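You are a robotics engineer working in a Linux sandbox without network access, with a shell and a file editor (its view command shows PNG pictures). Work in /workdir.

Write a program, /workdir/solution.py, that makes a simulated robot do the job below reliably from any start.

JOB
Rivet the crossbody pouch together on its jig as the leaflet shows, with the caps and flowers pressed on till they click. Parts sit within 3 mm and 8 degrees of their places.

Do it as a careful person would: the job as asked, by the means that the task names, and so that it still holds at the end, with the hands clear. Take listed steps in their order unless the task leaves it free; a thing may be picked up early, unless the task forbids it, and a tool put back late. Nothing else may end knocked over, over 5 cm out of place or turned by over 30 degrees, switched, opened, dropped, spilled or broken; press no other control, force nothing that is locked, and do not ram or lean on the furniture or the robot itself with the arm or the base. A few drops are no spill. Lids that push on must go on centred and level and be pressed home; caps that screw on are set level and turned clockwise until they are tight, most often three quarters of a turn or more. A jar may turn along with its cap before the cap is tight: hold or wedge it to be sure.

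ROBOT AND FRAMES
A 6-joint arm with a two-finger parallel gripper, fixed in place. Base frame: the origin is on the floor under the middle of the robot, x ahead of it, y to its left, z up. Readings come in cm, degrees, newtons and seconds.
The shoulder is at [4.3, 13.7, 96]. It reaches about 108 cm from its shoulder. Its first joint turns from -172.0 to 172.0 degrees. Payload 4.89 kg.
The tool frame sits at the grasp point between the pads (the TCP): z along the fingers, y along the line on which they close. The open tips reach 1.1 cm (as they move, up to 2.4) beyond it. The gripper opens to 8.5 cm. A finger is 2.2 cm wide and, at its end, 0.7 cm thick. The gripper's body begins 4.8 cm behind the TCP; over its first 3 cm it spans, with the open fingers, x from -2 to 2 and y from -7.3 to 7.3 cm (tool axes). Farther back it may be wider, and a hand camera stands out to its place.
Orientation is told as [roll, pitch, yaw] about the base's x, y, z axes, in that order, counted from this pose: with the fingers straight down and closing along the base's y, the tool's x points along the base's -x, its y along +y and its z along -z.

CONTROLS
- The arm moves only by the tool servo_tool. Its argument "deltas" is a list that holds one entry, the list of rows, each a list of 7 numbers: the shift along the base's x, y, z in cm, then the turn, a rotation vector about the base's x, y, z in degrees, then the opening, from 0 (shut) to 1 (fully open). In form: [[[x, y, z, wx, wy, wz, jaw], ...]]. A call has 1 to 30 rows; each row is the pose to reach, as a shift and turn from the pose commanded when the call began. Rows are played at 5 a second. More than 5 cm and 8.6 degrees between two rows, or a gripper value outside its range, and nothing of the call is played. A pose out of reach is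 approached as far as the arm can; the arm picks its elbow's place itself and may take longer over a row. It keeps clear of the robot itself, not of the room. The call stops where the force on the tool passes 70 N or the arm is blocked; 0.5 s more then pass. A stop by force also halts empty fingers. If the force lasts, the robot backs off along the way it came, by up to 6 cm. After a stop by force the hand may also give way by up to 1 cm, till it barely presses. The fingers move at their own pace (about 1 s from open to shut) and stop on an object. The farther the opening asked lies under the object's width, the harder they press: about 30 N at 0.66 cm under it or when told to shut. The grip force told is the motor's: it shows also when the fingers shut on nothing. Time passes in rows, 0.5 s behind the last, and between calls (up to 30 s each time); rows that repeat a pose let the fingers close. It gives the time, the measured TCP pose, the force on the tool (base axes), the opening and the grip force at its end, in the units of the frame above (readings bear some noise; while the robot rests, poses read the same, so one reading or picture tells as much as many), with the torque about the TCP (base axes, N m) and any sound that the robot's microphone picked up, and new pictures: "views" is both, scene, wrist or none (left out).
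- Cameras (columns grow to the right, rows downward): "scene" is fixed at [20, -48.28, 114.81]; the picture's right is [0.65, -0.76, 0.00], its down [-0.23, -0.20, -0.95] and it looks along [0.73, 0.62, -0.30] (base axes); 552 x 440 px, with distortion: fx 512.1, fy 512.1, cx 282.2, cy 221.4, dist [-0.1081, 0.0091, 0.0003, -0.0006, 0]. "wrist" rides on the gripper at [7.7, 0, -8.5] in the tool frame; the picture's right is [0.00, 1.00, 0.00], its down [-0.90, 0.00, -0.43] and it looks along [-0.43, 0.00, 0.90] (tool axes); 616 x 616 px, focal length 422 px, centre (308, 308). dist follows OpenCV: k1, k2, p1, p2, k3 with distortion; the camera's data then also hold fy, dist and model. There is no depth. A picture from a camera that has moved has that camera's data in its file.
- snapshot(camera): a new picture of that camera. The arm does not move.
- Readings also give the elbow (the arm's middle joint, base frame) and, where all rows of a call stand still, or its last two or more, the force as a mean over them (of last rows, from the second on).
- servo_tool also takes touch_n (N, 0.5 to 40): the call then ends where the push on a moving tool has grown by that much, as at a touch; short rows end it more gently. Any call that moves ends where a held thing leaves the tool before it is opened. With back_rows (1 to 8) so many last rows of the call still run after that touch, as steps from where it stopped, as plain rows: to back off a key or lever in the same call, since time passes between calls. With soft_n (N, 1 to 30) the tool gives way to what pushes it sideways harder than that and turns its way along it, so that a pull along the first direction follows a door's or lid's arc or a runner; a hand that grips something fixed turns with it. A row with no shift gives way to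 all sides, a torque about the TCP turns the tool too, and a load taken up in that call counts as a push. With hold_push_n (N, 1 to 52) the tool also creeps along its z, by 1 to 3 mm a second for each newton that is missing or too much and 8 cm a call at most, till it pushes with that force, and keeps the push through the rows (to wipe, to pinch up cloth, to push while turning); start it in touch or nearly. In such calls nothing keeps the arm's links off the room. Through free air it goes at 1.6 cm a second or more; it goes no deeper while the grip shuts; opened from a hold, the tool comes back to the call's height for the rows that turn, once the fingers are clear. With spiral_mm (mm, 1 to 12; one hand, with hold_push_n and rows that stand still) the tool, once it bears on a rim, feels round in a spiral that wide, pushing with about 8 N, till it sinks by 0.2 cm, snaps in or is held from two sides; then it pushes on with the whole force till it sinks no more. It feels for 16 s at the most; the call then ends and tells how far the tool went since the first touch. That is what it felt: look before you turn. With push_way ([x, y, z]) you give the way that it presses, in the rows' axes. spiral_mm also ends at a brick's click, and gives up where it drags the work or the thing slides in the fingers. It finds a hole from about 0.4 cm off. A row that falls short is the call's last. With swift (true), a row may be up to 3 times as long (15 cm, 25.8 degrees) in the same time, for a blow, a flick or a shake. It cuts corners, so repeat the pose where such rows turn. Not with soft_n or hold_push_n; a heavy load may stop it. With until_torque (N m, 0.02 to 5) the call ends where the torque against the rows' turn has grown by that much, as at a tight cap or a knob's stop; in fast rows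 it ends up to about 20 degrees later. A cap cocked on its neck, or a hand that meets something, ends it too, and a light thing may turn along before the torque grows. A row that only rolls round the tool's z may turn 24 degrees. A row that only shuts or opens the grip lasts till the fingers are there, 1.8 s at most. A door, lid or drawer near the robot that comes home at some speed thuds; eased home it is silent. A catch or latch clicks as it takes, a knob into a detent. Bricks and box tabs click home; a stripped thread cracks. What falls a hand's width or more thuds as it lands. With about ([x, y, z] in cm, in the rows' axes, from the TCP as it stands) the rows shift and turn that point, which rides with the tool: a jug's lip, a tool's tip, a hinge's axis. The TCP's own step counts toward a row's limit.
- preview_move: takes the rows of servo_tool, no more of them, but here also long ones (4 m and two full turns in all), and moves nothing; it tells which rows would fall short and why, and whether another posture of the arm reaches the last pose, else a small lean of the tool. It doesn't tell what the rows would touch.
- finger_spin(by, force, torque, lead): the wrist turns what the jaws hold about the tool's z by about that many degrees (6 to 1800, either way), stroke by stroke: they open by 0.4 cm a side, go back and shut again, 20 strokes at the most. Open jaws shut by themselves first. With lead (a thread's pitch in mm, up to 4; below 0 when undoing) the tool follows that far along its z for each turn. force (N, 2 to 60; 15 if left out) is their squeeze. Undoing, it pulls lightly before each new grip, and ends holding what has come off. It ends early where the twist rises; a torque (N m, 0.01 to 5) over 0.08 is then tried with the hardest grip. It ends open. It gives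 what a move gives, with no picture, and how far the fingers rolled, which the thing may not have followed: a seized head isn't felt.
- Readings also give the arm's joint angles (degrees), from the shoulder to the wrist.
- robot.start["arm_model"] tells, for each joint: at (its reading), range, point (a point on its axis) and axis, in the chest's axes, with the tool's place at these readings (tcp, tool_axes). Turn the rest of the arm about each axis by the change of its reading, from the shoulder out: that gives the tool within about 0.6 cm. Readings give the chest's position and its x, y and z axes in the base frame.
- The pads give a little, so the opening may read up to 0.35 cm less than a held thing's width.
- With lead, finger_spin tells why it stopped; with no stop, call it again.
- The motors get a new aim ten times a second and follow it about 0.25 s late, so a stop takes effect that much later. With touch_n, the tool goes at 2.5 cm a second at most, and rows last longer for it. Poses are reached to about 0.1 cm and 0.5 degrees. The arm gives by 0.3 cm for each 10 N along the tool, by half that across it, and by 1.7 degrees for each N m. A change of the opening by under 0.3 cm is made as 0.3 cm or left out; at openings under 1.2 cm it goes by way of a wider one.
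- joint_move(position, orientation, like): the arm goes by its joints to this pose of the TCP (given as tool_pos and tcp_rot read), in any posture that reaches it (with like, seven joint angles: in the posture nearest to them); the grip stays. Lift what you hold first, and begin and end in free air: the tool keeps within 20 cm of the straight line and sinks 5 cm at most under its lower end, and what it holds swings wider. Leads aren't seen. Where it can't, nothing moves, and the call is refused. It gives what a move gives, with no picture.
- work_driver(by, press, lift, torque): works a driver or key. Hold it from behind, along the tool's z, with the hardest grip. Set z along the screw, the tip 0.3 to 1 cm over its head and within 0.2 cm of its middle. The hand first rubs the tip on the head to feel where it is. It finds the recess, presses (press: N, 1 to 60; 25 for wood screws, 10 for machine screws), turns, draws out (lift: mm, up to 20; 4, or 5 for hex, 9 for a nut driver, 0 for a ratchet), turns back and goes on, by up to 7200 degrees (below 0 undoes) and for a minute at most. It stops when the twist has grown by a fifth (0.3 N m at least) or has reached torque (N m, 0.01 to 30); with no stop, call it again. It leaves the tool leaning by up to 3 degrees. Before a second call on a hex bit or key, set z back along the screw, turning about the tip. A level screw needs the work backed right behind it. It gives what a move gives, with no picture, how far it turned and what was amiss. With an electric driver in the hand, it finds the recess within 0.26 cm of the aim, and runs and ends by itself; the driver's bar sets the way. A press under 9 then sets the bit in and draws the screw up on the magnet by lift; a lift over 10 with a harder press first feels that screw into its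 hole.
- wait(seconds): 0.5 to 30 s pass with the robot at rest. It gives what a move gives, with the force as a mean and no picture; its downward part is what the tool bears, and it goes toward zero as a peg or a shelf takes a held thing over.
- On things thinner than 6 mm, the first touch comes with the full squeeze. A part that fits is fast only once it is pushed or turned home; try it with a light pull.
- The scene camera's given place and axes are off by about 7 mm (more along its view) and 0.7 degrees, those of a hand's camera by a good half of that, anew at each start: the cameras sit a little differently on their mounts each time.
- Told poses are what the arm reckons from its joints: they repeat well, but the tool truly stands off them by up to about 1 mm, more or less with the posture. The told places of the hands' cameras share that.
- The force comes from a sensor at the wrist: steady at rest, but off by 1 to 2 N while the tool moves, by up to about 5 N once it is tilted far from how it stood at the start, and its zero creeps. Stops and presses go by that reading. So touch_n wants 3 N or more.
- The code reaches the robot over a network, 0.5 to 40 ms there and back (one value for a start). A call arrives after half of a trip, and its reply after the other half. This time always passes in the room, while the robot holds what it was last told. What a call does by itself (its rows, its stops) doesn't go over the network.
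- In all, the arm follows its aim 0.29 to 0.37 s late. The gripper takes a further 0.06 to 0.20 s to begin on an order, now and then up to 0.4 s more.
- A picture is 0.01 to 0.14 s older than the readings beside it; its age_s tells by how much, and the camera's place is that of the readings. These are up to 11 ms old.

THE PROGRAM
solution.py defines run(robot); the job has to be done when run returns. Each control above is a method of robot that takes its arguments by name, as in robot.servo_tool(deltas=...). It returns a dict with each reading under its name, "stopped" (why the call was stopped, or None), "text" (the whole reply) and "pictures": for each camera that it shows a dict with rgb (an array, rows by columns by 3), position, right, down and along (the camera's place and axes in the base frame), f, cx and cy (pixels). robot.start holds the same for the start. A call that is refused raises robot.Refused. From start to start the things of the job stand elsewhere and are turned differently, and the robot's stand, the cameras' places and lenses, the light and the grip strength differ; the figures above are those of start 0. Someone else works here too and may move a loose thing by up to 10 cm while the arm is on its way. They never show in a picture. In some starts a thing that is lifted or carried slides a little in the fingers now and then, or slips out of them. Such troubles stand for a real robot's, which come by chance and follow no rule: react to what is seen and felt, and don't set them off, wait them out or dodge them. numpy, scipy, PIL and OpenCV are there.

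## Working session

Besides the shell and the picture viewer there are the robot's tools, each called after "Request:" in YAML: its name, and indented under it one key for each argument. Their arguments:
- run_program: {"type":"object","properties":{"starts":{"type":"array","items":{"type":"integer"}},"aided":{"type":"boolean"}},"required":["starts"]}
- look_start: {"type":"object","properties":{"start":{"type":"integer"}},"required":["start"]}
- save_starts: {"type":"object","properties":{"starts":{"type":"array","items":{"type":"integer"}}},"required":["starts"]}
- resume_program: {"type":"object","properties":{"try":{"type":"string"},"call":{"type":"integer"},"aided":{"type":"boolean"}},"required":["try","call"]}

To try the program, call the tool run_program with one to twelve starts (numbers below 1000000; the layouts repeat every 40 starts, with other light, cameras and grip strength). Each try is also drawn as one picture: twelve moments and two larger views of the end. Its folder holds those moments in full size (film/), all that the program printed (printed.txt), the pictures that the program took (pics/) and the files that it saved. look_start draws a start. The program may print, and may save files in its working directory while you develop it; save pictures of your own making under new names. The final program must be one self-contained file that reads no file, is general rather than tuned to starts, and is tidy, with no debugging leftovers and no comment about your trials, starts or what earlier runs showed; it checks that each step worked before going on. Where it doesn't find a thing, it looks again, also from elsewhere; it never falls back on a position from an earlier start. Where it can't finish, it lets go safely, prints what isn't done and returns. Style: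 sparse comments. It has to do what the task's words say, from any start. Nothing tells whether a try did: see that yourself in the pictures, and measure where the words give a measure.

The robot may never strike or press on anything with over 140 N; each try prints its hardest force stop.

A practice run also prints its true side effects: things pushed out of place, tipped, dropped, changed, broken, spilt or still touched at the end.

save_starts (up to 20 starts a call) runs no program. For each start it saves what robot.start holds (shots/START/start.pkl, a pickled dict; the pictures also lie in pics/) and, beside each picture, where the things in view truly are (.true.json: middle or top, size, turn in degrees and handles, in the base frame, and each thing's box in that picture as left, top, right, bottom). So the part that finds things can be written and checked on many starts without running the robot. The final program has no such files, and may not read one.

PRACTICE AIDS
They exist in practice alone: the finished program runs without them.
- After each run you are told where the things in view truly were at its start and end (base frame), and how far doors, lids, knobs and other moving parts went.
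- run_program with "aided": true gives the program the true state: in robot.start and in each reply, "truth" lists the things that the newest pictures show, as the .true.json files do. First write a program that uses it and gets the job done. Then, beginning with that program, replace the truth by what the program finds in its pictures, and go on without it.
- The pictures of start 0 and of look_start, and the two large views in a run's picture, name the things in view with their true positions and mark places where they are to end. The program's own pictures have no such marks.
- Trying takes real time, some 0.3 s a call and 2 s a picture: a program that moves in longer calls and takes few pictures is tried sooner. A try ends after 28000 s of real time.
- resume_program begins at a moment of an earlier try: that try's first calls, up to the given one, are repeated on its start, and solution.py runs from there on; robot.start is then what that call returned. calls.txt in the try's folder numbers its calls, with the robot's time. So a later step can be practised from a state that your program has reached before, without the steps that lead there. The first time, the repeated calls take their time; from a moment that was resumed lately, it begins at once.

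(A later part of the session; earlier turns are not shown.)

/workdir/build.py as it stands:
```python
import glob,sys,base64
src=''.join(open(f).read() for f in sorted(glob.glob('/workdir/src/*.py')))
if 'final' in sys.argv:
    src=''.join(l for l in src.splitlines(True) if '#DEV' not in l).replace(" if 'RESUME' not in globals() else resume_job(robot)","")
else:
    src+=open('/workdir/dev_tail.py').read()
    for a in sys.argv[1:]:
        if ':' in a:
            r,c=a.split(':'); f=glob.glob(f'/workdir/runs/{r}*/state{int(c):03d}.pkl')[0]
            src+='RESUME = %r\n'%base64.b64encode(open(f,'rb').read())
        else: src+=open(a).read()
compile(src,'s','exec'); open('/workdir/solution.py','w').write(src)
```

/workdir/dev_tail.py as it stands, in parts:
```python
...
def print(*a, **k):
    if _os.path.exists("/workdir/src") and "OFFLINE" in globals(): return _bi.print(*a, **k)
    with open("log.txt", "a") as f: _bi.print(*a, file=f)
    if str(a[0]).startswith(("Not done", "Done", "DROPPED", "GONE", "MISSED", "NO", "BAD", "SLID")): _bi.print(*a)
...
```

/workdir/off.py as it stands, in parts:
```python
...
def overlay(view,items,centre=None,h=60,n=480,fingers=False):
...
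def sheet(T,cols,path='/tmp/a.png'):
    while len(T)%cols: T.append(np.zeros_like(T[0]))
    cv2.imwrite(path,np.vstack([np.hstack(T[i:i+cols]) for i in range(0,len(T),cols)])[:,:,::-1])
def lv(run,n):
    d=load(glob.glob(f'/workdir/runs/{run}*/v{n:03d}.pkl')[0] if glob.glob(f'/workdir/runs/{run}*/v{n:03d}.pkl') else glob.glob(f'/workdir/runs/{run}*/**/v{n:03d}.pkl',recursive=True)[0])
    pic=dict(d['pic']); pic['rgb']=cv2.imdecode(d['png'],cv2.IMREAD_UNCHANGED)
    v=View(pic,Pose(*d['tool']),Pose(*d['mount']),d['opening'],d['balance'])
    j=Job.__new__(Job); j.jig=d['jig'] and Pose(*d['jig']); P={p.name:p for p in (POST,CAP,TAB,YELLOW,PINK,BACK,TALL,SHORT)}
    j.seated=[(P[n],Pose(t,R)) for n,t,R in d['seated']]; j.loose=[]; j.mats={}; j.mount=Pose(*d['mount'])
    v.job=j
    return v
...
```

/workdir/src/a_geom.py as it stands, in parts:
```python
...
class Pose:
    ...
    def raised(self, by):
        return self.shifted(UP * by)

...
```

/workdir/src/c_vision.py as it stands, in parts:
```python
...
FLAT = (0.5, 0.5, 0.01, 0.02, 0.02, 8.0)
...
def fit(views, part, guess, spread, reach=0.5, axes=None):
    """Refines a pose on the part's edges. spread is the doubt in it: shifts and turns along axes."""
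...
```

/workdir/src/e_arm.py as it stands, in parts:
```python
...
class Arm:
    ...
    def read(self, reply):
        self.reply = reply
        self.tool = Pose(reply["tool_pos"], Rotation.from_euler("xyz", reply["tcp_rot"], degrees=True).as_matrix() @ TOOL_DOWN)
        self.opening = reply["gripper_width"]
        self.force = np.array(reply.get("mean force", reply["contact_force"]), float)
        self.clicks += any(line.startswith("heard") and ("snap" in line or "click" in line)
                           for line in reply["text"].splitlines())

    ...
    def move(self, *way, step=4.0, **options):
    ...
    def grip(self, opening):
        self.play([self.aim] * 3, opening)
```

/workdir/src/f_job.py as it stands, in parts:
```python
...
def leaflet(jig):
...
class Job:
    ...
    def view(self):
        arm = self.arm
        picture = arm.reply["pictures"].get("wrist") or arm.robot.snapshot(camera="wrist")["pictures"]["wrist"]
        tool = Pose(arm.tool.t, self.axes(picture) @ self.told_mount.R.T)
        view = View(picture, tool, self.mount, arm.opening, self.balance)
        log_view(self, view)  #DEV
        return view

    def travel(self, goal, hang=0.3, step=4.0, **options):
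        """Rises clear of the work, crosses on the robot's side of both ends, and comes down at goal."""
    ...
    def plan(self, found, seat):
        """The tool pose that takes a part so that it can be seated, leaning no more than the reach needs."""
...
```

Request:
run_program:
  starts: [0,2,3,4,5,6,7,8,10,11,12,22]

```text
start 0: the program ran to its end; ended at 435 s after 224 calls; force stops 0; side effects: none; picture: runs/020_start0/film.png
truly, at the start (base frame, cm): rivet post middle [78.1, -0.6, 76.3], turned -90.0 degrees; rivet post middle [78.1, -4.8, 76.3], turned -90.0 degrees; rivet post middle [78.0, -9.0, 76.3], turned -90.0 degrees; rivet post middle [82.3, -0.7, 76.3], turned -90.0 degrees; rivet post middle [82.3, -4.9, 76.3], turned -90.0 degrees; rivet post middle [82.2, -9.0, 76.3], turned -90.0 degrees; back panel middle [86.5, 52.6, 76.2], turned -91.0 degrees; tall pocket middle [85.7, 38.7, 76.2], turned -91.0 degrees; short pocket middle [89.7, -20.0, 76.2], turned -90.0 degrees; strap tab middle [79.0, -16.0, 76.0], turned -90.0 degrees; strap tab middle [79.0, -23.0, 76.0], turned -90.0 degrees; rivet cap middle [86.5, -0.7, 76.0], turned -90.0 degrees; rivet cap middle [86.5, -4.9, 76.0], turned -90.0 degrees; rivet cap middle [86.4, -9.1, 76.0], turned -90.0 degrees; rivet cap middle [90.7, -0.7, 76.0], turned -90.0 degrees; rivet cap middle [90.7, -4.9, 76.0], turned -90.0 degrees
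truly, at the end (base frame, cm): back panel middle [94.1, 16.5, 77.1], turned -90.0 degrees; tall pocket middle [92.2, 16.6, 77.3], turned -90.0 degrees; short pocket middle [90.1, 16.5, 77.6], turned -90.0 degrees; strap tab middle [98.8, 22.9, 77.5], turned 91.0 degrees; strap tab middle [98.8, 9.9, 77.5], turned -92.0 degrees; rivet cap middle [98.8, 20.9, 77.7], turned -91.0 degrees; rivet cap middle [98.8, 12.1, 77.7], turned -90.0 degrees; rivet cap middle [94.8, 20.9, 77.7], turned -90.0 degrees; rivet cap middle [94.8, 12.1, 77.7], turned -90.0 degrees; rivet cap middle [85.3, 20.9, 77.7], turned -91.0 degrees; rivet cap middle [85.3, 12.1, 77.7], turned -90.0 degrees; felt flower middle [88.2, 18.1, 77.8], turned -90.0 degrees; felt flower middle [90.0, 14.6, 77.8], turned -90.0 degrees; rivet jig middle [94.0, 16.5, 76.1], turned -90.0 degrees; crossbody pouch leaflet middle [118.5, 16.5, 88.3], turned -90.0 degrees; rivet tray middle [85.8, -12.5, 75.6], turned -90.0 degrees
DROPPED post 3 [-5.14 -1.54  5.39]

start 2: the program ran to its end; ended at 455 s after 231 calls; force stops 0; side effects: none; picture: runs/020_start2/film.png
truly, at the start (base frame, cm): rivet post middle [70.4, -3.8, 76.3], turned -93.0 degrees; rivet post middle [70.1, -8.0, 76.3], turned -93.0 degrees; rivet post middle [69.9, -12.1, 76.3], turned -93.0 degrees; rivet post middle [74.5, -4.0, 76.3], turned -93.0 degrees; rivet post middle [74.3, -8.2, 76.3], turned -93.0 degrees; rivet post middle [74.1, -12.4, 76.3], turned -93.0 degrees; back panel middle [78.0, 46.7, 76.2], turned -89.0 degrees; tall pocket middle [77.9, 32.7, 76.2], turned -89.0 degrees; short pocket middle [81.0, -23.7, 76.2], turned -93.0 degrees; strap tab middle [70.5, -19.2, 76.0], turned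 -93.0 degrees; strap tab middle [70.1, -26.2, 76.0], turned -93.0 degrees; rivet cap middle [78.7, -4.2, 76.0], turned -93.0 degrees; rivet cap middle [78.5, -8.4, 76.0], turned -93.0 degrees; rivet cap middle [78.3, -12.6, 76.0], turned -93.0 degrees; rivet cap middle [82.9, -4.5, 76.0], turned -93.0 degrees; rivet cap middle [82.7, -8.7, 76.0], turned -93.0 degrees
truly, at the end (base frame, cm): back panel middle [84.1, 11.6, 77.1], turned -90.0 degrees; tall pocket middle [82.2, 11.6, 77.3], turned -90.0 degrees; short pocket middle [80.1, 11.5, 77.6], turned -90.0 degrees; strap tab middle [88.8, 18.0, 77.5], turned 92.0 degrees; strap tab middle [88.9, 4.9, 77.5], turned -91.0 degrees; rivet cap middle [88.8, 15.9, 77.7], turned -96.0 degrees; rivet cap middle [88.8, 7.1, 77.7], turned -99.0 degrees; rivet cap middle [84.8, 15.9, 77.7], turned -95.0 degrees; rivet cap middle [84.8, 7.1, 77.7], turned -97.0 degrees; rivet cap middle [75.3, 15.9, 77.7], turned -98.0 degrees; rivet cap middle [75.3, 7.1, 77.7], turned -95.0 degrees; felt flower middle [86.5, -5.4, 76.1], turned -94.0 degrees; felt flower middle [80.0, 9.6, 77.8], turned -90.0 degrees; rivet tray middle [77.5, -16.0, 75.6], turned -93.0 degrees; rivet jig middle [84.0, 11.5, 76.1], turned -90.0 degrees; crossbody pouch leaflet middle [108.5, 11.5, 88.3], turned -90.0 degrees
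DROPPED pink flower [ 10.94 -17.03   3.2 ]
DROPPED pink flower [ 11.   -16.93   2.  ]
DROPPED pink flower [ 10.9  -16.9    3.05]
DROPPED pink flower [ 10.99 -16.88   2.03]
DROPPED pink flower [ 10.93 -16.87   2.03]
Not done: the pink flower would not go into its place

start 3: the program ran to its end; ended at 502 s after 263 calls; force stops 0; side effects: none; picture: runs/020_start3/film.png
truly, at the start (base frame, cm): rivet post middle [78.7, 6.6, 76.3], turned -92.0 degrees; rivet post middle [78.6, 2.4, 76.3], turned -92.0 degrees; rivet post middle [78.4, -1.8, 76.3], turned -92.0 degrees; rivet post middle [82.9, 6.4, 76.3], turned -92.0 degrees; rivet post middle [82.8, 2.3, 76.3], turned -92.0 degrees; rivet post middle [82.6, -1.9, 76.3], turned -92.0 degrees; back panel middle [86.7, 55.4, 76.2], turned -91.0 degrees; tall pocket middle [86.0, 41.4, 76.2], turned -91.0 degrees; short pocket middle [89.7, -13.1, 76.2], turned -92.0 degrees; strap tab middle [79.2, -8.8, 76.0], turned -92.0 degrees; strap tab middle [79.0, -15.8, 76.0], turned -92.0 degrees; rivet cap middle [87.1, 6.3, 76.0], turned -92.0 degrees; rivet cap middle [87.0, 2.1, 76.0], turned -92.0 degrees; rivet cap middle [86.8, -2.1, 76.0], turned -92.0 degrees; rivet cap middle [91.3, 6.1, 76.0], turned -92.0 degrees; rivet cap middle [91.2, 1.9, 76.0], turned -92.0 degrees
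truly, at the end (base frame, cm): back panel middle [94.1, 21.5, 77.1], turned -90.0 degrees; tall pocket middle [92.1, 21.5, 77.3], turned -90.0 degrees; short pocket middle [90.1, 21.5, 77.6], turned -90.0 degrees; strap tab middle [98.8, 28.0, 77.5], turned 90.0 degrees; strap tab middle [98.8, 14.9, 77.5], turned -91.0 degrees; rivet cap middle [98.8, 17.0, 77.7], turned -93.0 degrees; rivet cap middle [94.8, 25.9, 77.7], turned -113.0 degrees; rivet cap middle [98.8, 25.9, 77.7], turned -93.0 degrees; rivet cap middle [85.3, 25.9, 77.7], turned -92.0 degrees; rivet cap middle [94.8, 17.1, 77.7], turned -92.0 degrees; rivet cap middle [85.4, 17.1, 77.7], turned -93.0 degrees; felt flower middle [95.1, 5.5, 76.1], turned -92.0 degrees; felt flower middle [94.9, -0.4, 76.1], turned -92.0 degrees; rivet tray middle [86.2, -5.1, 75.6], turned -92.0 degrees; rivet jig middle [94.0, 21.5, 76.1], turned -90.0 degrees; pressing board middle [113.5, -14.5, 75.6], turned -90.0 degrees
DROPPED post 1 [ -7.13 -23.26   3.63]
DROPPED post 4 [ 0.34 -7.75  5.37]
DROPPED cap 2 [ 8.71 -5.8   5.06]
GONE rivet cap
DROPPED yellow flower [  9.2  -22.01   2.96]
DROPPED yellow flower [  9.23 -21.9    2.01]
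DROPPED yellow flower [  9.23 -21.95   1.97]
DROPPED yellow flower [  9.24 -21.92   2.04]
DROPPED yellow flower [  9.19 -21.91   3.16]
Not done: the yellow flower would not go into its place

start 4: the program ran to its end; ended at 502 s after 259 calls; force stops 0; side effects: none; picture: runs/020_start4/film.png
truly, at the start (base frame, cm): rivet post middle [79.0, -11.2, 76.3], turned -88.0 degrees; rivet post middle [79.2, -15.4, 76.3], turned -88.0 degrees; rivet post middle [79.3, -19.6, 76.3], turned -88.0 degrees; rivet post middle [83.2, -11.0, 76.3], turned -88.0 degrees; rivet post middle [83.4, -15.2, 76.3], turned -88.0 degrees; rivet post middle [83.5, -19.4, 76.3], turned -88.0 degrees; back panel middle [87.1, 41.0, 76.2], turned -87.0 degrees; tall pocket middle [87.5, 27.0, 76.2], turned -87.0 degrees; short pocket middle [91.5, -30.0, 76.2], turned -88.0 degrees; strap tab middle [80.7, -26.5, 76.0], turned -88.0 degrees; strap tab middle [80.9, -33.5, 76.0], turned -88.0 degrees; rivet cap middle [87.4, -10.8, 76.0], turned -88.0 degrees; rivet cap middle [87.6, -15.0, 76.0], turned -88.0 degrees; rivet cap middle [87.7, -19.2, 76.0], turned -88.0 degrees; rivet cap middle [91.6, -10.6, 76.0], turned -88.0 degrees; rivet cap middle [91.7, -14.8, 76.0], turned -88.0 degrees
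truly, at the end (base frame, cm): back panel middle [94.1, 6.4, 77.1], turned -90.0 degrees; tall pocket middle [92.2, 6.4, 77.3], turned -90.0 degrees; short pocket middle [90.2, 6.5, 77.6], turned -90.0 degrees; strap tab middle [98.8, 13.0, 77.5], turned 90.0 degrees; strap tab middle [98.8, -0.1, 77.5], turned -91.0 degrees; rivet cap middle [98.8, 10.8, 77.7], turned -66.0 degrees; rivet cap middle [98.8, 2.0, 77.7], turned -59.0 degrees; rivet cap middle [94.9, 10.9, 77.7], turned -70.0 degrees; rivet cap middle [94.8, 2.0, 77.7], turned -64.0 degrees; rivet cap middle [85.4, 10.8, 77.7], turned -63.0 degrees; rivet cap middle [85.3, 2.1, 77.7], turned -67.0 degrees; felt flower middle [88.3, 8.1, 77.8], turned -90.0 degrees; felt flower middle [90.1, 4.6, 77.8], turned -90.0 degrees; rivet jig middle [94.0, 6.5, 76.1], turned -90.0 degrees; crossbody pouch leaflet middle [118.5, 6.5, 88.3], turned -90.0 degrees; panel tray middle [87.5, 34.0, 75.6], turned -87.0 degrees

start 5: the program ran to its end; ended at 542 s after 267 calls; force stops 0; side effects: none; picture: runs/020_start5/film.png
truly, at the start (base frame, cm): rivet post middle [75.2, 4.3, 76.3], turned -90.0 degrees; rivet post middle [75.2, 0.1, 76.3], turned -90.0 degrees; rivet post middle [75.2, -4.1, 76.3], turned -90.0 degrees; rivet post middle [79.4, 4.3, 76.3], turned -90.0 degrees; rivet post middle [79.4, 0.1, 76.3], turned -90.0 degrees; rivet post middle [79.4, -4.1, 76.3], turned -90.0 degrees; back panel middle [82.6, 58.9, 76.2], turned -88.0 degrees; tall pocket middle [82.6, 44.9, 76.2], turned -88.0 degrees; short pocket middle [86.9, -15.0, 76.2], turned -90.0 degrees; strap tab middle [76.2, -11.1, 76.0], turned -90.0 degrees; strap tab middle [76.2, -18.1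, 76.0], turned -90.0 degrees; rivet cap middle [83.6, 4.3, 76.0], turned -90.0 degrees; rivet cap middle [83.6, 0.1, 76.0], turned -90.0 degrees; rivet cap middle [83.6, -4.1, 76.0], turned -90.0 degrees; rivet cap middle [87.8, 4.3, 76.0], turned -90.0 degrees; rivet cap middle [87.8, 0.1, 76.0], turned -90.0 degrees
truly, at the end (base frame, cm): back panel middle [89.1, 21.5, 77.1], turned -90.0 degrees; tall pocket middle [87.2, 21.5, 77.3], turned -90.0 degrees; short pocket middle [85.2, 21.5, 77.6], turned -90.0 degrees; strap tab middle [93.8, 27.9, 77.5], turned 90.0 degrees; strap tab middle [93.8, 14.9, 77.5], turned -93.0 degrees; rivet cap middle [89.8, 25.9, 77.7], turned -89.0 degrees; rivet cap middle [93.8, 25.9, 77.7], turned -87.0 degrees; rivet cap middle [93.8, 17.1, 77.7], turned -90.0 degrees; rivet cap middle [80.4, 17.1, 77.7], turned -88.0 degrees; rivet cap middle [89.9, 17.1, 77.7], turned -87.0 degrees; rivet cap middle [80.3, 25.9, 77.7], turned -89.0 degrees; felt flower middle [83.3, 23.1, 77.8], turned -90.0 degrees; felt flower middle [85.1, 19.6, 77.8], turned -90.0 degrees; rivet jig middle [89.0, 21.5, 76.1], turned -90.0 degrees; crossbody pouch leaflet middle [113.5, 21.5, 88.3], turned -90.0 degrees; rivet tray middle [83.0, -7.5, 75.6], turned -90.0 degrees
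GONE rivet post
DROPPED yellow flower [ 11.07 -23.95   1.98]
DROPPED yellow flower [ 11.12 -23.92   1.95]
DROPPED yellow flower [ 11.02 -23.91   1.97]
DROPPED yellow flower [ 11.13 -23.88   2.02]
DROPPED pink flower [ 11.01 -17.97   1.99]

start 6: the program ran to its end; ended at 312 s after 141 calls; force stops 0; side effects: none; picture: runs/020_start6/film.png
truly, at the start (base frame, cm): rivet post middle [68.0, -0.6, 76.3], turned -87.0 degrees; rivet post middle [68.3, -4.8, 76.3], turned -87.0 degrees; rivet post middle [68.5, -9.0, 76.3], turned -87.0 degrees; rivet post middle [72.2, -0.4, 76.3], turned -87.0 degrees; rivet post middle [72.4, -4.6, 76.3], turned -87.0 degrees; rivet post middle [72.7, -8.8, 76.3], turned -87.0 degrees; back panel middle [77.9, 52.5, 76.2], turned -93.0 degrees; tall pocket middle [76.8, 38.6, 76.2], turned -93.0 degrees; short pocket middle [80.8, -19.2, 76.2], turned -87.0 degrees; strap tab middle [69.9, -15.9, 76.0], turned -87.0 degrees; strap tab middle [70.3, -22.9, 76.0], turned -87.0 degrees; rivet cap middle [76.4, -0.1, 76.0], turned -87.0 degrees; rivet cap middle [76.6, -4.3, 76.0], turned -87.0 degrees; rivet cap middle [76.9, -8.5, 76.0], turned -87.0 degrees; rivet cap middle [80.6, 0.1, 76.0], turned -87.0 degrees; rivet cap middle [80.8, -4.1, 76.0], turned -87.0 degrees
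truly, at the end (base frame, cm): rivet post middle [88.8, 20.9, 77.0], turned -86.0 degrees; rivet post middle [84.8, 20.9, 77.0], turned -72.0 degrees; back panel middle [84.0, 16.5, 77.1], turned -90.0 degrees; tall pocket middle [82.1, 16.5, 77.3], turned -90.0 degrees; short pocket middle [80.1, 16.5, 77.6], turned -90.0 degrees; strap tab middle [86.0, 22.0, 77.6], turned 92.0 degrees; strap tab middle [88.8, 23.0, 77.5], turned 90.0 degrees; rivet cap middle [76.4, -0.1, 76.0], turned -87.0 degrees; rivet cap middle [76.6, -4.3, 76.0], turned -87.0 degrees; rivet cap middle [76.9, -8.5, 76.0], turned -87.0 degrees; rivet cap middle [80.6, 0.1, 76.0], turned -87.0 degrees; rivet cap middle [80.8, -4.1, 76.0], turned -87.0 degrees; rivet cap middle [81.1, -8.3, 76.0], turned -87.0 degrees; felt flower middle [84.3, -0.5, 76.1], turned -87.0 degrees; felt flower middle [84.7, -6.5, 76.1], turned -87.0 degrees; panel tray middle [77.5, 45.5, 75.6], turned -93.0 degrees
DROPPED post 5 [-0.18  4.43  3.79]
DROPPED tall pocket [ 7.43 14.95  5.2 ]
DROPPED left tab [13.35  7.3   5.02]
Not done: no strap tab could be found and picked up

start 7: the program ran to its end; ended at 453 s after 222 calls; force stops 0; side effects: none; picture: runs/020_start7/film.png
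truly, at the start (base frame, cm): rivet post middle [68.8, -11.0, 76.3], turned -89.0 degrees; rivet post middle [68.9, -15.2, 76.3], turned -89.0 degrees; rivet post middle [68.9, -19.4, 76.3], turned -89.0 degrees; rivet post middle [73.0, -10.9, 76.3], turned -89.0 degrees; rivet post middle [73.1, -15.1, 76.3], turned -89.0 degrees; rivet post middle [73.1, -19.3, 76.3], turned -89.0 degrees; back panel middle [76.6, 41.3, 76.2], turned -91.0 degrees; tall pocket middle [76.0, 27.3, 76.2], turned -91.0 degrees; short pocket middle [80.7, -30.2, 76.2], turned -89.0 degrees; strap tab middle [70.0, -26.4, 76.0], turned -89.0 degrees; strap tab middle [70.1, -33.4, 76.0], turned -89.0 degrees; rivet cap middle [77.2, -10.9, 76.0], turned -89.0 degrees; rivet cap middle [77.3, -15.1, 76.0], turned -89.0 degrees; rivet cap middle [77.3, -19.3, 76.0], turned -89.0 degrees; rivet cap middle [81.4, -10.9, 76.0], turned -89.0 degrees; rivet cap middle [81.5, -15.1, 76.0], turned -89.0 degrees
truly, at the end (base frame, cm): back panel middle [84.1, 6.5, 77.1], turned -90.0 degrees; tall pocket middle [82.2, 6.5, 77.3], turned -90.0 degrees; short pocket middle [80.2, 6.5, 77.6], turned -90.0 degrees; strap tab middle [88.8, 13.0, 77.5], turned 90.0 degrees; strap tab middle [88.8, -0.1, 77.5], turned -90.0 degrees; rivet cap middle [88.8, 10.9, 77.7], turned -89.0 degrees; rivet cap middle [88.8, 2.1, 77.7], turned -89.0 degrees; rivet cap middle [84.8, 10.9, 77.7], turned -89.0 degrees; rivet cap middle [84.8, 2.1, 77.7], turned -89.0 degrees; rivet cap middle [75.3, 10.9, 77.7], turned -89.0 degrees; rivet cap middle [75.3, 2.1, 77.7], turned -89.0 degrees; felt flower middle [78.3, 8.1, 77.8], turned -90.0 degrees; felt flower middle [80.1, 4.6, 77.8], turned -91.0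 degrees; rivet jig middle [84.0, 6.5, 76.1], turned -90.0 degrees; crossbody pouch leaflet middle [108.5, 6.5, 88.3], turned -90.0 degrees; panel tray middle [76.5, 34.3, 75.6], turned -91.0 degrees

start 8: the program ran to its end; ended at 429 s after 222 calls; force stops 0; side effects: none; picture: runs/020_start8/film.png
truly, at the start (base frame, cm): rivet post middle [70.2, -0.7, 76.3], turned -90.0 degrees; rivet post middle [70.2, -4.9, 76.3], turned -90.0 degrees; rivet post middle [70.2, -9.1, 76.3], turned -90.0 degrees; rivet post middle [74.4, -0.7, 76.3], turned -90.0 degrees; rivet post middle [74.4, -4.9, 76.3], turned -90.0 degrees; rivet post middle [74.4, -9.1, 76.3], turned -90.0 degrees; back panel middle [76.6, 54.7, 76.2], turned -90.0 degrees; tall pocket middle [76.2, 40.7, 76.2], turned -90.0 degrees; short pocket middle [81.9, -20.0, 76.2], turned -90.0 degrees; strap tab middle [71.2, -16.1, 76.0], turned -90.0 degrees; strap tab middle [71.2, -23.1, 76.0], turned -90.0 degrees; rivet cap middle [78.6, -0.7, 76.0], turned -90.0 degrees; rivet cap middle [78.6, -4.9, 76.0], turned -90.0 degrees; rivet cap middle [78.6, -9.1, 76.0], turned -90.0 degrees; rivet cap middle [82.8, -0.7, 76.0], turned -90.0 degrees; rivet cap middle [82.8, -4.9, 76.0], turned -90.0 degrees
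truly, at the end (base frame, cm): back panel middle [84.0, 16.4, 77.1], turned -90.0 degrees; tall pocket middle [82.2, 16.5, 77.3], turned -90.0 degrees; short pocket middle [80.2, 16.5, 77.6], turned -90.0 degrees; strap tab middle [88.8, 23.0, 77.5], turned 90.0 degrees; strap tab middle [88.8, 9.9, 77.5], turned -92.0 degrees; rivet cap middle [88.8, 20.9, 77.7], turned -90.0 degrees; rivet cap middle [88.8, 12.1, 77.7], turned -90.0 degrees; rivet cap middle [84.9, 20.9, 77.7], turned -90.0 degrees; rivet cap middle [84.9, 12.1, 77.7], turned -90.0 degrees; rivet cap middle [75.4, 20.9, 77.7], turned -90.0 degrees; rivet cap middle [75.4, 12.1, 77.7], turned -90.0 degrees; felt flower middle [78.3, 18.1, 77.8], turned -90.0 degrees; felt flower middle [80.1, 14.6, 77.8], turned -90.0 degrees; rivet jig middle [84.0, 16.5, 76.1], turned -90.0 degrees; crossbody pouch leaflet middle [108.5, 16.5, 88.3], turned -90.0 degrees; rivet tray middle [78.0, -12.5, 75.6], turned -90.0 degrees

start 10: the program ran to its end; ended at 441 s after 221 calls; force stops 0; side effects: none; picture: runs/020_start10/film.png
truly, at the start (base frame, cm): rivet post middle [79.9, -9.0, 76.3], turned -92.0 degrees; rivet post middle [79.7, -13.2, 76.3], turned -92.0 degrees; rivet post middle [79.6, -17.4, 76.3], turned -92.0 degrees; rivet post middle [84.1, -9.1, 76.3], turned -92.0 degrees; rivet post middle [83.9, -13.3, 76.3], turned -92.0 degrees; rivet post middle [83.8, -17.5, 76.3], turned -92.0 degrees; back panel middle [87.9, 44.7, 76.2], turned -91.0 degrees; tall pocket middle [87.2, 30.7, 76.2], turned -91.0 degrees; short pocket middle [90.9, -28.7, 76.2], turned -92.0 degrees; strap tab middle [80.4, -24.4, 76.0], turned -92.0 degrees; strap tab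 middle [80.2, -31.4, 76.0], turned -92.0 degrees; rivet cap middle [88.3, -9.3, 76.0], turned -92.0 degrees; rivet cap middle [88.1, -13.5, 76.0], turned -92.0 degrees; rivet cap middle [88.0, -17.7, 76.0], turned -92.0 degrees; rivet cap middle [92.5, -9.4, 76.0], turned -92.0 degrees; rivet cap middle [92.3, -13.6, 76.0], turned -92.0 degrees
truly, at the end (base frame, cm): back panel middle [94.0, 6.5, 77.1], turned -90.0 degrees; tall pocket middle [92.1, 6.5, 77.3], turned -90.0 degrees; short pocket middle [90.2, 6.5, 77.6], turned -90.0 degrees; strap tab middle [98.8, 13.1, 77.5], turned 90.0 degrees; strap tab middle [98.8, -0.1, 77.5], turned -91.0 degrees; rivet cap middle [98.8, 10.9, 77.7], turned -92.0 degrees; rivet cap middle [98.8, 2.1, 77.7], turned -92.0 degrees; rivet cap middle [94.8, 10.9, 77.7], turned -92.0 degrees; rivet cap middle [94.8, 2.1, 77.7], turned -92.0 degrees; rivet cap middle [85.3, 10.9, 77.7], turned -93.0 degrees; rivet cap middle [85.3, 2.1, 77.7], turned -93.0 degrees; felt flower middle [88.3, 8.1, 77.8], turned -90.0 degrees; felt flower middle [90.1, 4.6, 77.8], turned -90.0 degrees; rivet jig middle [94.0, 6.5, 76.1], turned -90.0 degrees; crossbody pouch leaflet middle [118.5, 6.5, 88.3], turned -90.0 degrees; rivet tray middle [87.3, -21.0, 75.6], turned -92.0 degrees

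start 11: the program ran to its end; ended at 504 s after 256 calls; force stops 0; side effects: none; picture: runs/020_start11/film.png
truly, at the start (base frame, cm): rivet post middle [75.2, 5.3, 76.3], turned -92.0 degrees; rivet post middle [75.1, 1.1, 76.3], turned -92.0 degrees; rivet post middle [74.9, -3.1, 76.3], turned -92.0 degrees; rivet post middle [79.4, 5.2, 76.3], turned -92.0 degrees; rivet post middle [79.3, 1.0, 76.3], turned -92.0 degrees; rivet post middle [79.1, -3.2, 76.3], turned -92.0 degrees; back panel middle [82.4, 59.6, 76.2], turned -90.0 degrees; tall pocket middle [82.0, 45.6, 76.2], turned -90.0 degrees; short pocket middle [86.3, -14.4, 76.2], turned -92.0 degrees; strap tab middle [75.8, -10.1, 76.0], turned -92.0 degrees; strap tab middle [75.5, -17.1, 76.0], turned -92.0 degrees; rivet cap middle [83.6, 5.0, 76.0], turned -92.0 degrees; rivet cap middle [83.5, 0.8, 76.0], turned -92.0 degrees; rivet cap middle [83.3, -3.4, 76.0], turned -92.0 degrees; rivet cap middle [87.8, 4.9, 76.0], turned -92.0 degrees; rivet cap middle [87.7, 0.7, 76.0], turned -92.0 degrees
truly, at the end (base frame, cm): back panel middle [89.1, 21.5, 77.1], turned -90.0 degrees; tall pocket middle [87.2, 21.5, 77.3], turned -90.0 degrees; short pocket middle [85.2, 21.4, 77.6], turned -90.0 degrees; strap tab middle [93.7, 28.1, 77.5], turned 92.0 degrees; strap tab middle [93.8, 14.9, 77.5], turned -91.0 degrees; rivet cap middle [89.8, 25.9, 77.7], turned -103.0 degrees; rivet cap middle [93.8, 17.1, 77.7], turned -102.0 degrees; rivet cap middle [93.8, 25.9, 77.7], turned -98.0 degrees; rivet cap middle [80.3, 17.1, 77.7], turned -114.0 degrees; rivet cap middle [80.3, 25.8, 77.7], turned -100.0 degrees; rivet cap middle [89.8, 17.0, 77.7], turned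 -94.0 degrees; felt flower middle [83.3, 23.1, 77.8], turned -90.0 degrees; felt flower middle [85.1, 19.5, 77.8], turned -90.0 degrees; rivet jig middle [89.0, 21.5, 76.1], turned -90.0 degrees; crossbody pouch leaflet middle [113.5, 21.5, 88.3], turned -90.0 degrees; rivet tray middle [82.6, -6.7, 75.6], turned -92.0 degrees
GONE rivet post

start 12: the program ran to its end; ended at 435 s after 220 calls; force stops 0; side effects: none; picture: runs/020_start12/film.png
truly, at the start (base frame, cm): rivet post middle [74.5, -0.7, 76.3], turned -89.0 degrees; rivet post middle [74.6, -4.9, 76.3], turned -89.0 degrees; rivet post middle [74.6, -9.1, 76.3], turned -89.0 degrees; rivet post middle [78.7, -0.7, 76.3], turned -89.0 degrees; rivet post middle [78.8, -4.9, 76.3], turned -89.0 degrees; rivet post middle [78.8, -9.1, 76.3], turned -89.0 degrees; back panel middle [81.9, 53.3, 76.2], turned -92.0 degrees; tall pocket middle [81.0, 39.3, 76.2], turned -92.0 degrees; short pocket middle [86.5, -19.8, 76.2], turned -89.0 degrees; strap tab middle [75.8, -16.1, 76.0], turned -89.0 degrees; strap tab middle [75.9, -23.1, 76.0], turned -89.0 degrees; rivet cap middle [82.9, -0.6, 76.0], turned -89.0 degrees; rivet cap middle [83.0, -4.8, 76.0], turned -89.0 degrees; rivet cap middle [83.0, -9.0, 76.0], turned -89.0 degrees; rivet cap middle [87.1, -0.5, 76.0], turned -89.0 degrees; rivet cap middle [87.1, -4.7, 76.0], turned -89.0 degrees
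truly, at the end (base frame, cm): back panel middle [89.1, 16.4, 77.1], turned -90.0 degrees; tall pocket middle [87.2, 16.4, 77.3], turned -90.0 degrees; short pocket middle [85.2, 16.4, 77.6], turned -90.0 degrees; strap tab middle [93.8, 23.0, 77.5], turned 91.0 degrees; strap tab middle [93.8, 9.9, 77.5], turned -92.0 degrees; rivet cap middle [93.8, 20.9, 77.7], turned -88.0 degrees; rivet cap middle [93.8, 12.1, 77.7], turned -89.0 degrees; rivet cap middle [89.8, 20.9, 77.7], turned -87.0 degrees; rivet cap middle [89.8, 12.1, 77.7], turned -86.0 degrees; rivet cap middle [80.3, 20.9, 77.7], turned -86.0 degrees; rivet cap middle [80.3, 12.1, 77.7], turned -87.0 degrees; felt flower middle [83.3, 18.0, 77.8], turned -90.0 degrees; felt flower middle [85.1, 14.5, 77.8], turned -90.0 degrees; rivet jig middle [89.0, 16.5, 76.1], turned -90.0 degrees; crossbody pouch leaflet middle [113.5, 16.5, 88.3], turned -90.0 degrees; rivet tray middle [82.5, -12.4, 75.6], turned -89.0 degrees

start 22: the program ran to its end; ended at 435 s after 223 calls; force stops 0; side effects: none; picture: runs/020_start22/film.png
truly, at the start (base frame, cm): rivet post middle [78.9, 5.2, 76.3], turned -92.0 degrees; rivet post middle [78.8, 1.0, 76.3], turned -92.0 degrees; rivet post middle [78.6, -3.2, 76.3], turned -92.0 degrees; rivet post middle [83.1, 5.1, 76.3], turned -92.0 degrees; rivet post middle [83.0, 0.9, 76.3], turned -92.0 degrees; rivet post middle [82.8, -3.3, 76.3], turned -92.0 degrees; back panel middle [88.0, 57.5, 76.2], turned -90.0 degrees; tall pocket middle [87.6, 43.5, 76.2], turned -90.0 degrees; short pocket middle [90.0, -14.5, 76.2], turned -92.0 degrees; strap tab middle [79.4, -10.2, 76.0], turned -92.0 degrees; strap tab middle [79.2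, -17.2, 76.0], turned -92.0 degrees; rivet cap middle [87.3, 4.9, 76.0], turned -92.0 degrees; rivet cap middle [87.2, 0.7, 76.0], turned -92.0 degrees; rivet cap middle [87.0, -3.5, 76.0], turned -92.0 degrees; rivet cap middle [91.5, 4.8, 76.0], turned -92.0 degrees; rivet cap middle [91.4, 0.6, 76.0], turned -92.0 degrees
truly, at the end (base frame, cm): back panel middle [94.0, 21.6, 77.1], turned -90.0 degrees; tall pocket middle [92.1, 21.5, 77.3], turned -90.0 degrees; short pocket middle [90.2, 21.5, 77.6], turned -90.0 degrees; strap tab middle [98.8, 28.0, 77.5], turned 91.0 degrees; strap tab middle [98.8, 14.9, 77.5], turned -91.0 degrees; rivet cap middle [94.9, 25.9, 77.7], turned -93.0 degrees; rivet cap middle [98.8, 17.1, 77.7], turned -92.0 degrees; rivet cap middle [98.8, 25.9, 77.7], turned -92.0 degrees; rivet cap middle [85.3, 17.1, 77.7], turned -93.0 degrees; rivet cap middle [85.4, 25.9, 77.7], turned -91.0 degrees; rivet cap middle [94.8, 17.1, 77.7], turned -92.0 degrees; felt flower middle [88.3, 23.1, 77.8], turned -90.0 degrees; felt flower middle [90.1, 19.6, 77.8], turned -90.0 degrees; rivet jig middle [94.0, 21.5, 76.1], turned -90.0 degrees; crossbody pouch leaflet middle [118.5, 21.5, 88.3], turned -90.0 degrees; rivet tray middle [86.3, -6.8, 75.6], turned -92.0 degrees
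```

```bash
cd /workdir; for r in 2 3 5; do echo start $r; grep -h "grip .*flower\|hand.*flower\|DROPPED.*flower\|grip rivet cap" runs/020_start$r/log.txt | tail -12 | cut -c1-140; done; grep -h "grip .*flower" runs/020_start{0,4,7,8,10,11,12,22}/log.txt | cut -c1-40 | tr '\n' ';'; echo; tail -32 runs/020_start6/log.txt | cut -c1-160
```

```text
start 2
grip rivet cap 1.19 31.7 [ 0.03 -0.05  0.03] [-0.81  0.98  0.66] lean 18 87.7
grip rivet cap 1.19 31.6 [-0.01  0.06 -0.04] [-0.78  0.55  0.56] lean 18 87.2
grip yellow flower 2.45 5.9 [0.03 0.02 0.07] [-1.01  0.84  1.9 ] lean 18 80.0
hand v79 yellow flower [ 86.22 -11.45  76.99] d [ 0.04 -0.01 -0.01] [ 0.13  0.14 -0.  ] [0.82] [144]
hand v80 yellow flower [80.05  9.59 78.24] d [ 0.06 -0.01 -0.02] [ 0.14  0.62 -0.15] [0.89] [142]
grip pink flower 2.31 18.1 [-0.08 -0.02 -0.05] [-1.08  1.02  0.3 ] lean 18 81.0
DROPPED pink flower [ 10.94 -17.03   3.2 ]
DROPPED pink flower [ 11.   -16.93   2.  ]
grip pink flower 2.31 15.8 [-0.02  0.05 -0.04] [-0.67  1.09  1.01] lean 18 80.9
DROPPED pink flower [ 10.9  -16.9    3.05]
DROPPED pink flower [ 10.99 -16.88   2.03]
DROPPED pink flower [ 10.93 -16.87   2.03]
start 3
grip rivet cap 1.22 33.2 [ 0.   -0.04  0.01] [-0.59  0.04  1.04] lean 18 78.7
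grip rivet cap 1.1 32.8 [-0.01 -0.02 -0.05] [-0.61  0.    0.97] lean 18 71.0
grip rivet cap 1.22 32.8 [-0.06 -0.02  0.03] [-0.79  0.14  0.82] lean 18 70.2
grip rivet cap 1.22 32.8 [ 0.06 -0.01 -0.04] [-0.51  0.02  0.72] lean 18 69.3
grip rivet cap 1.22 32.6 [0.01 0.03 0.05] [-0.68 -0.26  0.84] lean 18 70.4
grip yellow flower 2.09 19.8 [-0.05 -0.    0.05] [-0.61 -0.29  1.31] lean 18 61.1
DROPPED yellow flower [  9.2  -22.01   2.96]
DROPPED yellow flower [  9.23 -21.9    2.01]
DROPPED yellow flower [  9.23 -21.95   1.97]
DROPPED yellow flower [  9.24 -21.92   2.04]
grip yellow flower 2.32 17.1 [-0.01 -0.    0.05] [-0.84 -0.3   1.19] lean 18 61.1
DROPPED yellow flower [  9.19 -21.91   3.16]
start 5
grip rivet cap 1.21 25.4 [0.01 0.03 0.02] [-0.29  0.37 -0.24] lean 18 77.9
DROPPED yellow flower [ 11.07 -23.95   1.98]
DROPPED yellow flower [ 11.12 -23.92   1.95]
DROPPED yellow flower [ 11.02 -23.91   1.97]
DROPPED yellow flower [ 11.13 -23.88   2.02]
grip yellow flower 2.52 4.7 [-0.03  0.   -0.01] [-0.4  -0.18  0.57] lean 18 69.6
hand v94 yellow flower [91.54 -2.41 76.97] d [ 0.02  0.01 -0.01] [ 0.02 -0.06  0.08] [0.9] [147]
hand v95 yellow flower [85.01 19.59 78.22] d [ 0.03  0.01 -0.02] [0.   0.59 0.15] [0.94] [142]
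DROPPED pink flower [ 11.01 -17.97   1.99]
grip pink flower 2.52 5.0 [-0.04 -0.02  0.03] [-0.68  0.33  0.44] lean 18 69.6
hand v101 pink flower [91.57  3.5  76.92] d [ 0.03  0.01 -0.01] [-0.12 -0.35  0.25] [0.53] [144]
hand v102 pink flower [83.29 23.12 78.21] d [ 0.02  0.01 -0.02] [-0.2   0.29  0.54] [0.88] [145]
grip yellow flower 2.52 4.3 [-0.01  0.01;grip pink flower 2.52 4.9 [0.04 0.02 0.0;grip yellow flower 2.52 4.3 [-0.01  0.01;grip pink flower 2.52 4.3 [0.01 0.   0.0;grip yellow flower 2.48 5.3 [ 0.02  0.03;grip pink flower 2.48 5.2 [-0.03  0.   -;grip yellow flower 2.48 5.4 [ 0.03 -0.02;grip pink flower 2.48 4.8 [-0.04  0.05  ;grip yellow flower 2.48 5.4 [-0.05 -0.04;grip pink flower 2.45 5.9 [ 0.02 -0.   -;grip yellow flower 2.52 5.3 [0.05 0.01 0;grip pink flower 2.52 5.3 [-0.01  0.02  ;grip yellow flower 2.48 5.2 [ 0.04  0.01;grip pink flower 2.48 5.4 [-0.02 -0.01 -;grip yellow flower 2.49 4.8 [ 0.01  0.03;grip pink flower 2.49 5.0 [ 0.   -0.04  ;
  probe [0. 0. 0.] [ 0.04 -0.04  1.12] [ 0.03 -0.04  0.41] [-0.09  0.06 -0.06] [ 0.  -0.4  0. ]
  laid [ 0.01 -0.03  0.01] [-0.09  0.06 -0.06] [ 0.1 -0.2 -0.1]
after v52 short pocket [75.28 16.47 76.76] d [ 0.03 -0.06 -0.03] [ 0.19  0.05 -0.1 ] [1.   0.95 0.82] [460 303 110]
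== step 9 call 110 t 226.6
close v53 strap tab [ 69.77 -13.82  75.44] d [ 0.03  0.01 -0.  ] [-0.   -0.   -0.49] [0.86 0.98 0.88] [189 132  32]
grip strap tab 1.09 25.7 [-0.03 -0.01  0.04] [-0.3  -0.21  0.77] lean 18 79.0
hand v54 strap tab [ 69.75 -13.75  76.9 ] d [-0.01  0.06 -0.02] [ 0.08 -0.46  0.16] [0.82 0.94 1.  ] [167  80  33]
   ! 247.4 ['stopped in row 6: the held thing left the tool; the commanded pose is now the measured one'] [ 0.2 -0.2 -0.2]
DROPPED left tab [13.35  7.3   5.02]
note v55 []
note v56 [('pfl', 9.1, -17.0), ('sta', -5.0, -39.3), ('rca', 1.1, -16.6), ('rca', 1.4, -20.8), ('rca', 1.6, -25.0), ('rca', 5.3, -16.4), ('rca', 5.6, -20.6), ('
close v57 strap tab [ 70.2  -20.77  75.45] d [ 0.05  0.   -0.  ] [-0.   -0.   -0.41] [0.86 0.98 0.9 ] [188 130  31]
grip strap tab 1.09 25.4 [-0.   -0.02  0.06] [-0.54  0.16  1.19] lean 18 74.0
hand v58 strap tab [ 70.16 -20.75  76.89] d [-0.02  0.05 -0.  ] [ 0.14 -0.8   0.18] [0.82 0.95 1.  ] [165  76  33]
hand v59 strap tab [88.84 20.9  78.37] d [ 0.02 -0.05 -0.  ] [-0.07 -0.09  0.53] [0.47 0.87 0.7 ] [165  79  33]
mark v59 post's tip [88.77 20.91 76.03] d [ 0.01  0.   -0.  ] [-0.  0.  0.] [1.] [5]
  probe [0. 0. 0.] [-0.01 -0.02  1.1 ] [ 0.05 -0.02  0.43] [ 0.03 -0.19  0.04] [ 0.5 -0.1  0.4]
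  laid [ 0.02 -0.02  0.07] [ 0.03 -0.19  0.04] [0.3 0.1 0.7]
after v60 strap tab [88.78 20.93 76.87] d [0.08 0.03 0.04] [-1.16 -0.3  -1.83] [0.46 0.98 0.06] [193 131  31]
== step 10 call 130 t 281.1
note v61 [('pfl', 9.1, -16.9), ('rca', 1.1, -16.6), ('rca', 1.4, -20.8), ('rca', 1.6, -25.0), ('rca', 5.3, -16.4), ('rca', 5.6, -20.6), ('rca', 5.8, -24.8), ('y
note v62 [('pfl', 9.1, -16.9), ('rca', 1.1, -16.6), ('rca', 1.4, -20.8), ('rca', 1.6, -25.0), ('rca', 5.3, -16.4), ('rca', 5.6, -20.6), ('rca', 5.8, -24.8), ('y
note v63 []
note v64 [('pfl', 9.0, -17.0), ('rca', 5.3, -16.4)]
note v65 [('pfl', 9.0, -17.0), ('rca', 1.1, -16.6), ('rca', 1.4, -20.8), ('rca', 1.6, -25.0), ('rca', 5.5, -20.6), ('rca', 5.3, -16.4), ('rca', 5.8, -24.8), ('y
note v66 [('pfl', 9.1, -17.0), ('rpo', 1.2, -16.6), ('rpo', 1.5, -20.9), ('rca', 1.6, -25.1), ('rca', 5.4, -16.4), ('rca', 5.6, -20.6), ('rca', 5.8, -24.8), ('y
note v67 [('pfl', 9.0, -17.0), ('rca', 1.4, -20.8), ('rca', 1.6, -25.0), ('rca', 5.3, -16.4), ('rca', 5.6, -20.6), ('rca', 5.8, -24.8)]
note v68 [('rca', 1.6, -25.0), ('rca', 5.8, -24.8), ('yfl', 9.4, -22.9)]
note v69 [('pfl', 9.0, -17.0), ('rca', 5.3, -16.4)]
note v70 [('spo', 7.1, 0.7)]
note v71 []
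Not done: no strap tab could be found and picked up
```

```bash
cd /workdir && tail -28 runs/020_start2/log.txt | cut -c1-200; grep -n "DROPPED yellow" -B3 runs/020_start5/log.txt | head -14 | cut -c1-200; cat > /tmp/m3.py <<'E'
exec(open('/workdir/off.py').read())
T=[]
for n in (83,84,85,86,87,88):
    v=lv('020_start2',n); T.append(overlay(v,[],v.job.jig([11.2,-17,-.3]),100,300))
for n in (55,59,60,64,69,70):
    v=lv('020_start6',n); T.append(overlay(v,[],v.job.jig([11.5,6,.5]),150,300))
sheet(T,6)
E
python3 /tmp/m3.py
```

```text
  tips 0 [-0.01 -0.01  0.07] [-1.   0.2  2.4]
   ! 411.3 ['heard: snap'] [-5.8  0.  19.8]
  push 1.0 [ 0.03 -0.01 -0.09] [-5.8  0.  19.8]
after v82 yellow flower [80.14  9.62 77.09] d [ 0.19  0.04 -0.02] [-0.86  5.12  0.1 ] [0.74] [191]
== step 18 call 209 t 414.2
close v83 pink flower [86.58 -5.48 75.54] d [ 0.08 -0.02 -0.  ] [ 0.    0.   -0.64] [1.] [191]
grip pink flower 2.31 18.1 [-0.08 -0.02 -0.05] [-1.08  1.02  0.3 ] lean 18 81.0
   ! 421.9 ['stopped in row 3: the held thing left the tool; the commanded pose is now the measured one'] [-1.   1.3  0. ]
DROPPED pink flower [ 10.94 -17.03   3.2 ]
note v84 [('pfl', 11.3, -17.0), ('rca', 16.5, -0.0)]
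close v85 pink flower [86.62 -5.47 75.54] d [-0.01 -0.   -0.  ] [-0.    0.    0.11] [1.] [192]
   ! 429.4 ['stopped in row 3: the held thing left the tool; the commanded pose is now the measured one'] [-0.57  0.81  0.33]
DROPPED pink flower [ 11.   -16.93   2.  ]
note v86 [('pfl', 11.2, -16.9)]
close v87 pink flower [86.58 -5.45 75.54] d [-0.01 -0.02  0.  ] [ 0.    0.   -0.04] [0.99] [191]
grip pink flower 2.31 15.8 [-0.02  0.05 -0.04] [-0.67  1.09  1.01] lean 18 80.9
   ! 438.6 ['stopped in row 3: the held thing left the tool; the commanded pose is now the measured one'] [-0.4  1.5  0.3]
DROPPED pink flower [ 10.9  -16.9    3.05]
note v88 [('pfl', 11.3, -16.9), ('rca', 16.5, 0.0)]
close v89 pink flower [86.62 -5.43 75.54] d [-0.02 -0.02 -0.  ] [-0.    0.   -0.02] [1.] [192]
   ! 446.0 ['stopped in row 3: the held thing left the tool; the commanded pose is now the measured one'] [-0.52  1.21  0.37]
DROPPED pink flower [ 10.99 -16.88   2.03]
note v90 [('pfl', 11.3, -16.9), ('rca', 16.4, -0.1)]
close v91 pink flower [86.58 -5.35 75.54] d [-0.03  0.   -0.  ] [-0.    0.    0.05] [0.99] [192]
   ! 453.7 ['stopped in row 3: the held thing left the tool; the commanded pose is now the measured one'] [-0.98  1.31  0.26]
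DROPPED pink flower [ 10.93 -16.87   2.03]
note v92 [('pfl', 11.2, -16.9)]
Not done: the pink flower would not go into its place
179-== step 17 call 218 t 446.4
180-close v85 yellow flower [91.51 -2.51 75.5 ] d [-0.02  0.14  0.  ] [0.   0.   0.66] [0.97] [191]
181-   ! 453.5 ['stopped in row 3: the held thing left the tool; the commanded pose is now the measured one'] [-0.57 -0.2   0.12]
182:DROPPED yellow flower [ 11.07 -23.95   1.98]
183-note v86 [('pfl', 11.4, -18.0), ('yfl', 11.4, -24.0)]
184-close v87 yellow flower [91.5 -2.5 75.5] d [0.04 0.03 0.  ] [0.   0.   0.12] [0.98] [188]
185-   ! 461.8 ['stopped in row 3: the held thing left the tool; the commanded pose is now the measured one'] [-0.52 -0.06  0.06]
186:DROPPED yellow flower [ 11.12 -23.92   1.95]
187-note v88 [('pfl', 11.4, -18.0), ('yfl', 11.5, -23.9)]
188-close v89 yellow flower [91.47 -2.45 75.49] d [-0.12  0.02  0.  ] [ 0.    0.   -1.01] [0.99] [191]
189-   ! 469.5 ['stopped in row 3: the held thing left the tool; the commanded pose is now the measured one'] [-0.91  0.18  0.87]
190:DROPPED yellow flower [ 11.02 -23.91   1.97]
191-note v90 [('pfl', 11.4, -18.0), ('yfl', 11.4, -23.9)]
192-close v91 yellow flower [91.51 -2.43 75.5 ] d [0.01 0.02 0.  ] [-0.    0.    0.03] [0.99] [190]
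```

View /tmp/a.png

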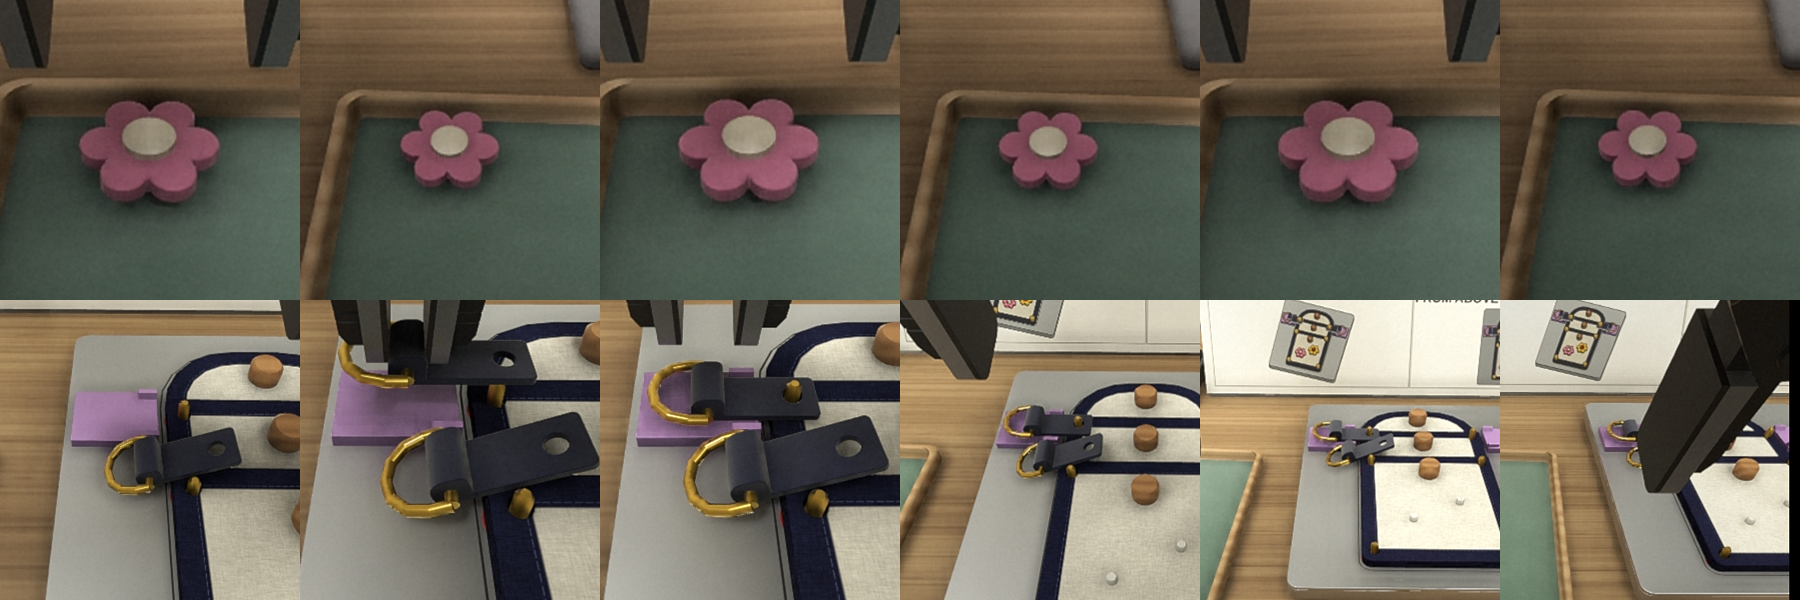

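```bash
cd /workdir && cat > /tmp/x2.py <<'E'
def work(self):
    arm=self.arm
    step=list(leaflet(self.jig))[len(self.seated)]
    f=[f for f in self.loose if f.part is step.part][0]
    pose=f.pose
    for rep in range(3):
      for name,seq in (("shut",[0]),("2.0",[2.0]),("slow",[3.1,2.7,2.35]),("2.55",[2.55])):
        f.pose=pose
        self.travel(self.plan(f,step.seat)[0].raised(3.0),opening=3.9,look=True)
        c=fit(self.view(),step.part,pose,FLAT,.5); pose=c.pose
        pick=self.plan(c,step.seat)[0]
        arm.move(pick.raised(1.0), pick, step=0.5, touch_n=6)
        out=[]
        def t(fn):
            try: fn(); out.append((arm.opening,arm.reply['grasp_force']))
            except Dropped: out.append(('LEFT',arm.opening,arm.reply['grasp_force']))
        for o in seq: t(lambda: arm.grip(o))
        t(lambda: arm.grip(seq[-1]))
        t(lambda: arm.move(pick.raised(1.0),step=.5))
        t(lambda: arm.move(pick.raised(0.1),step=.5))
        arm.grip(3.9)
        print("NO",name,round(c.pose.yaw,1),c.pose.t[:2],out)
Job.work=work
E
python3 build.py 020_start2:209 /tmp/x2.py; grep "== step 17" runs/020_start{3,5}/log.txt
```

```text
runs/020_start3/log.txt:== step 17 call 241 t 459.9
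runs/020_start5/log.txt:== step 17 call 218 t 446.4
```

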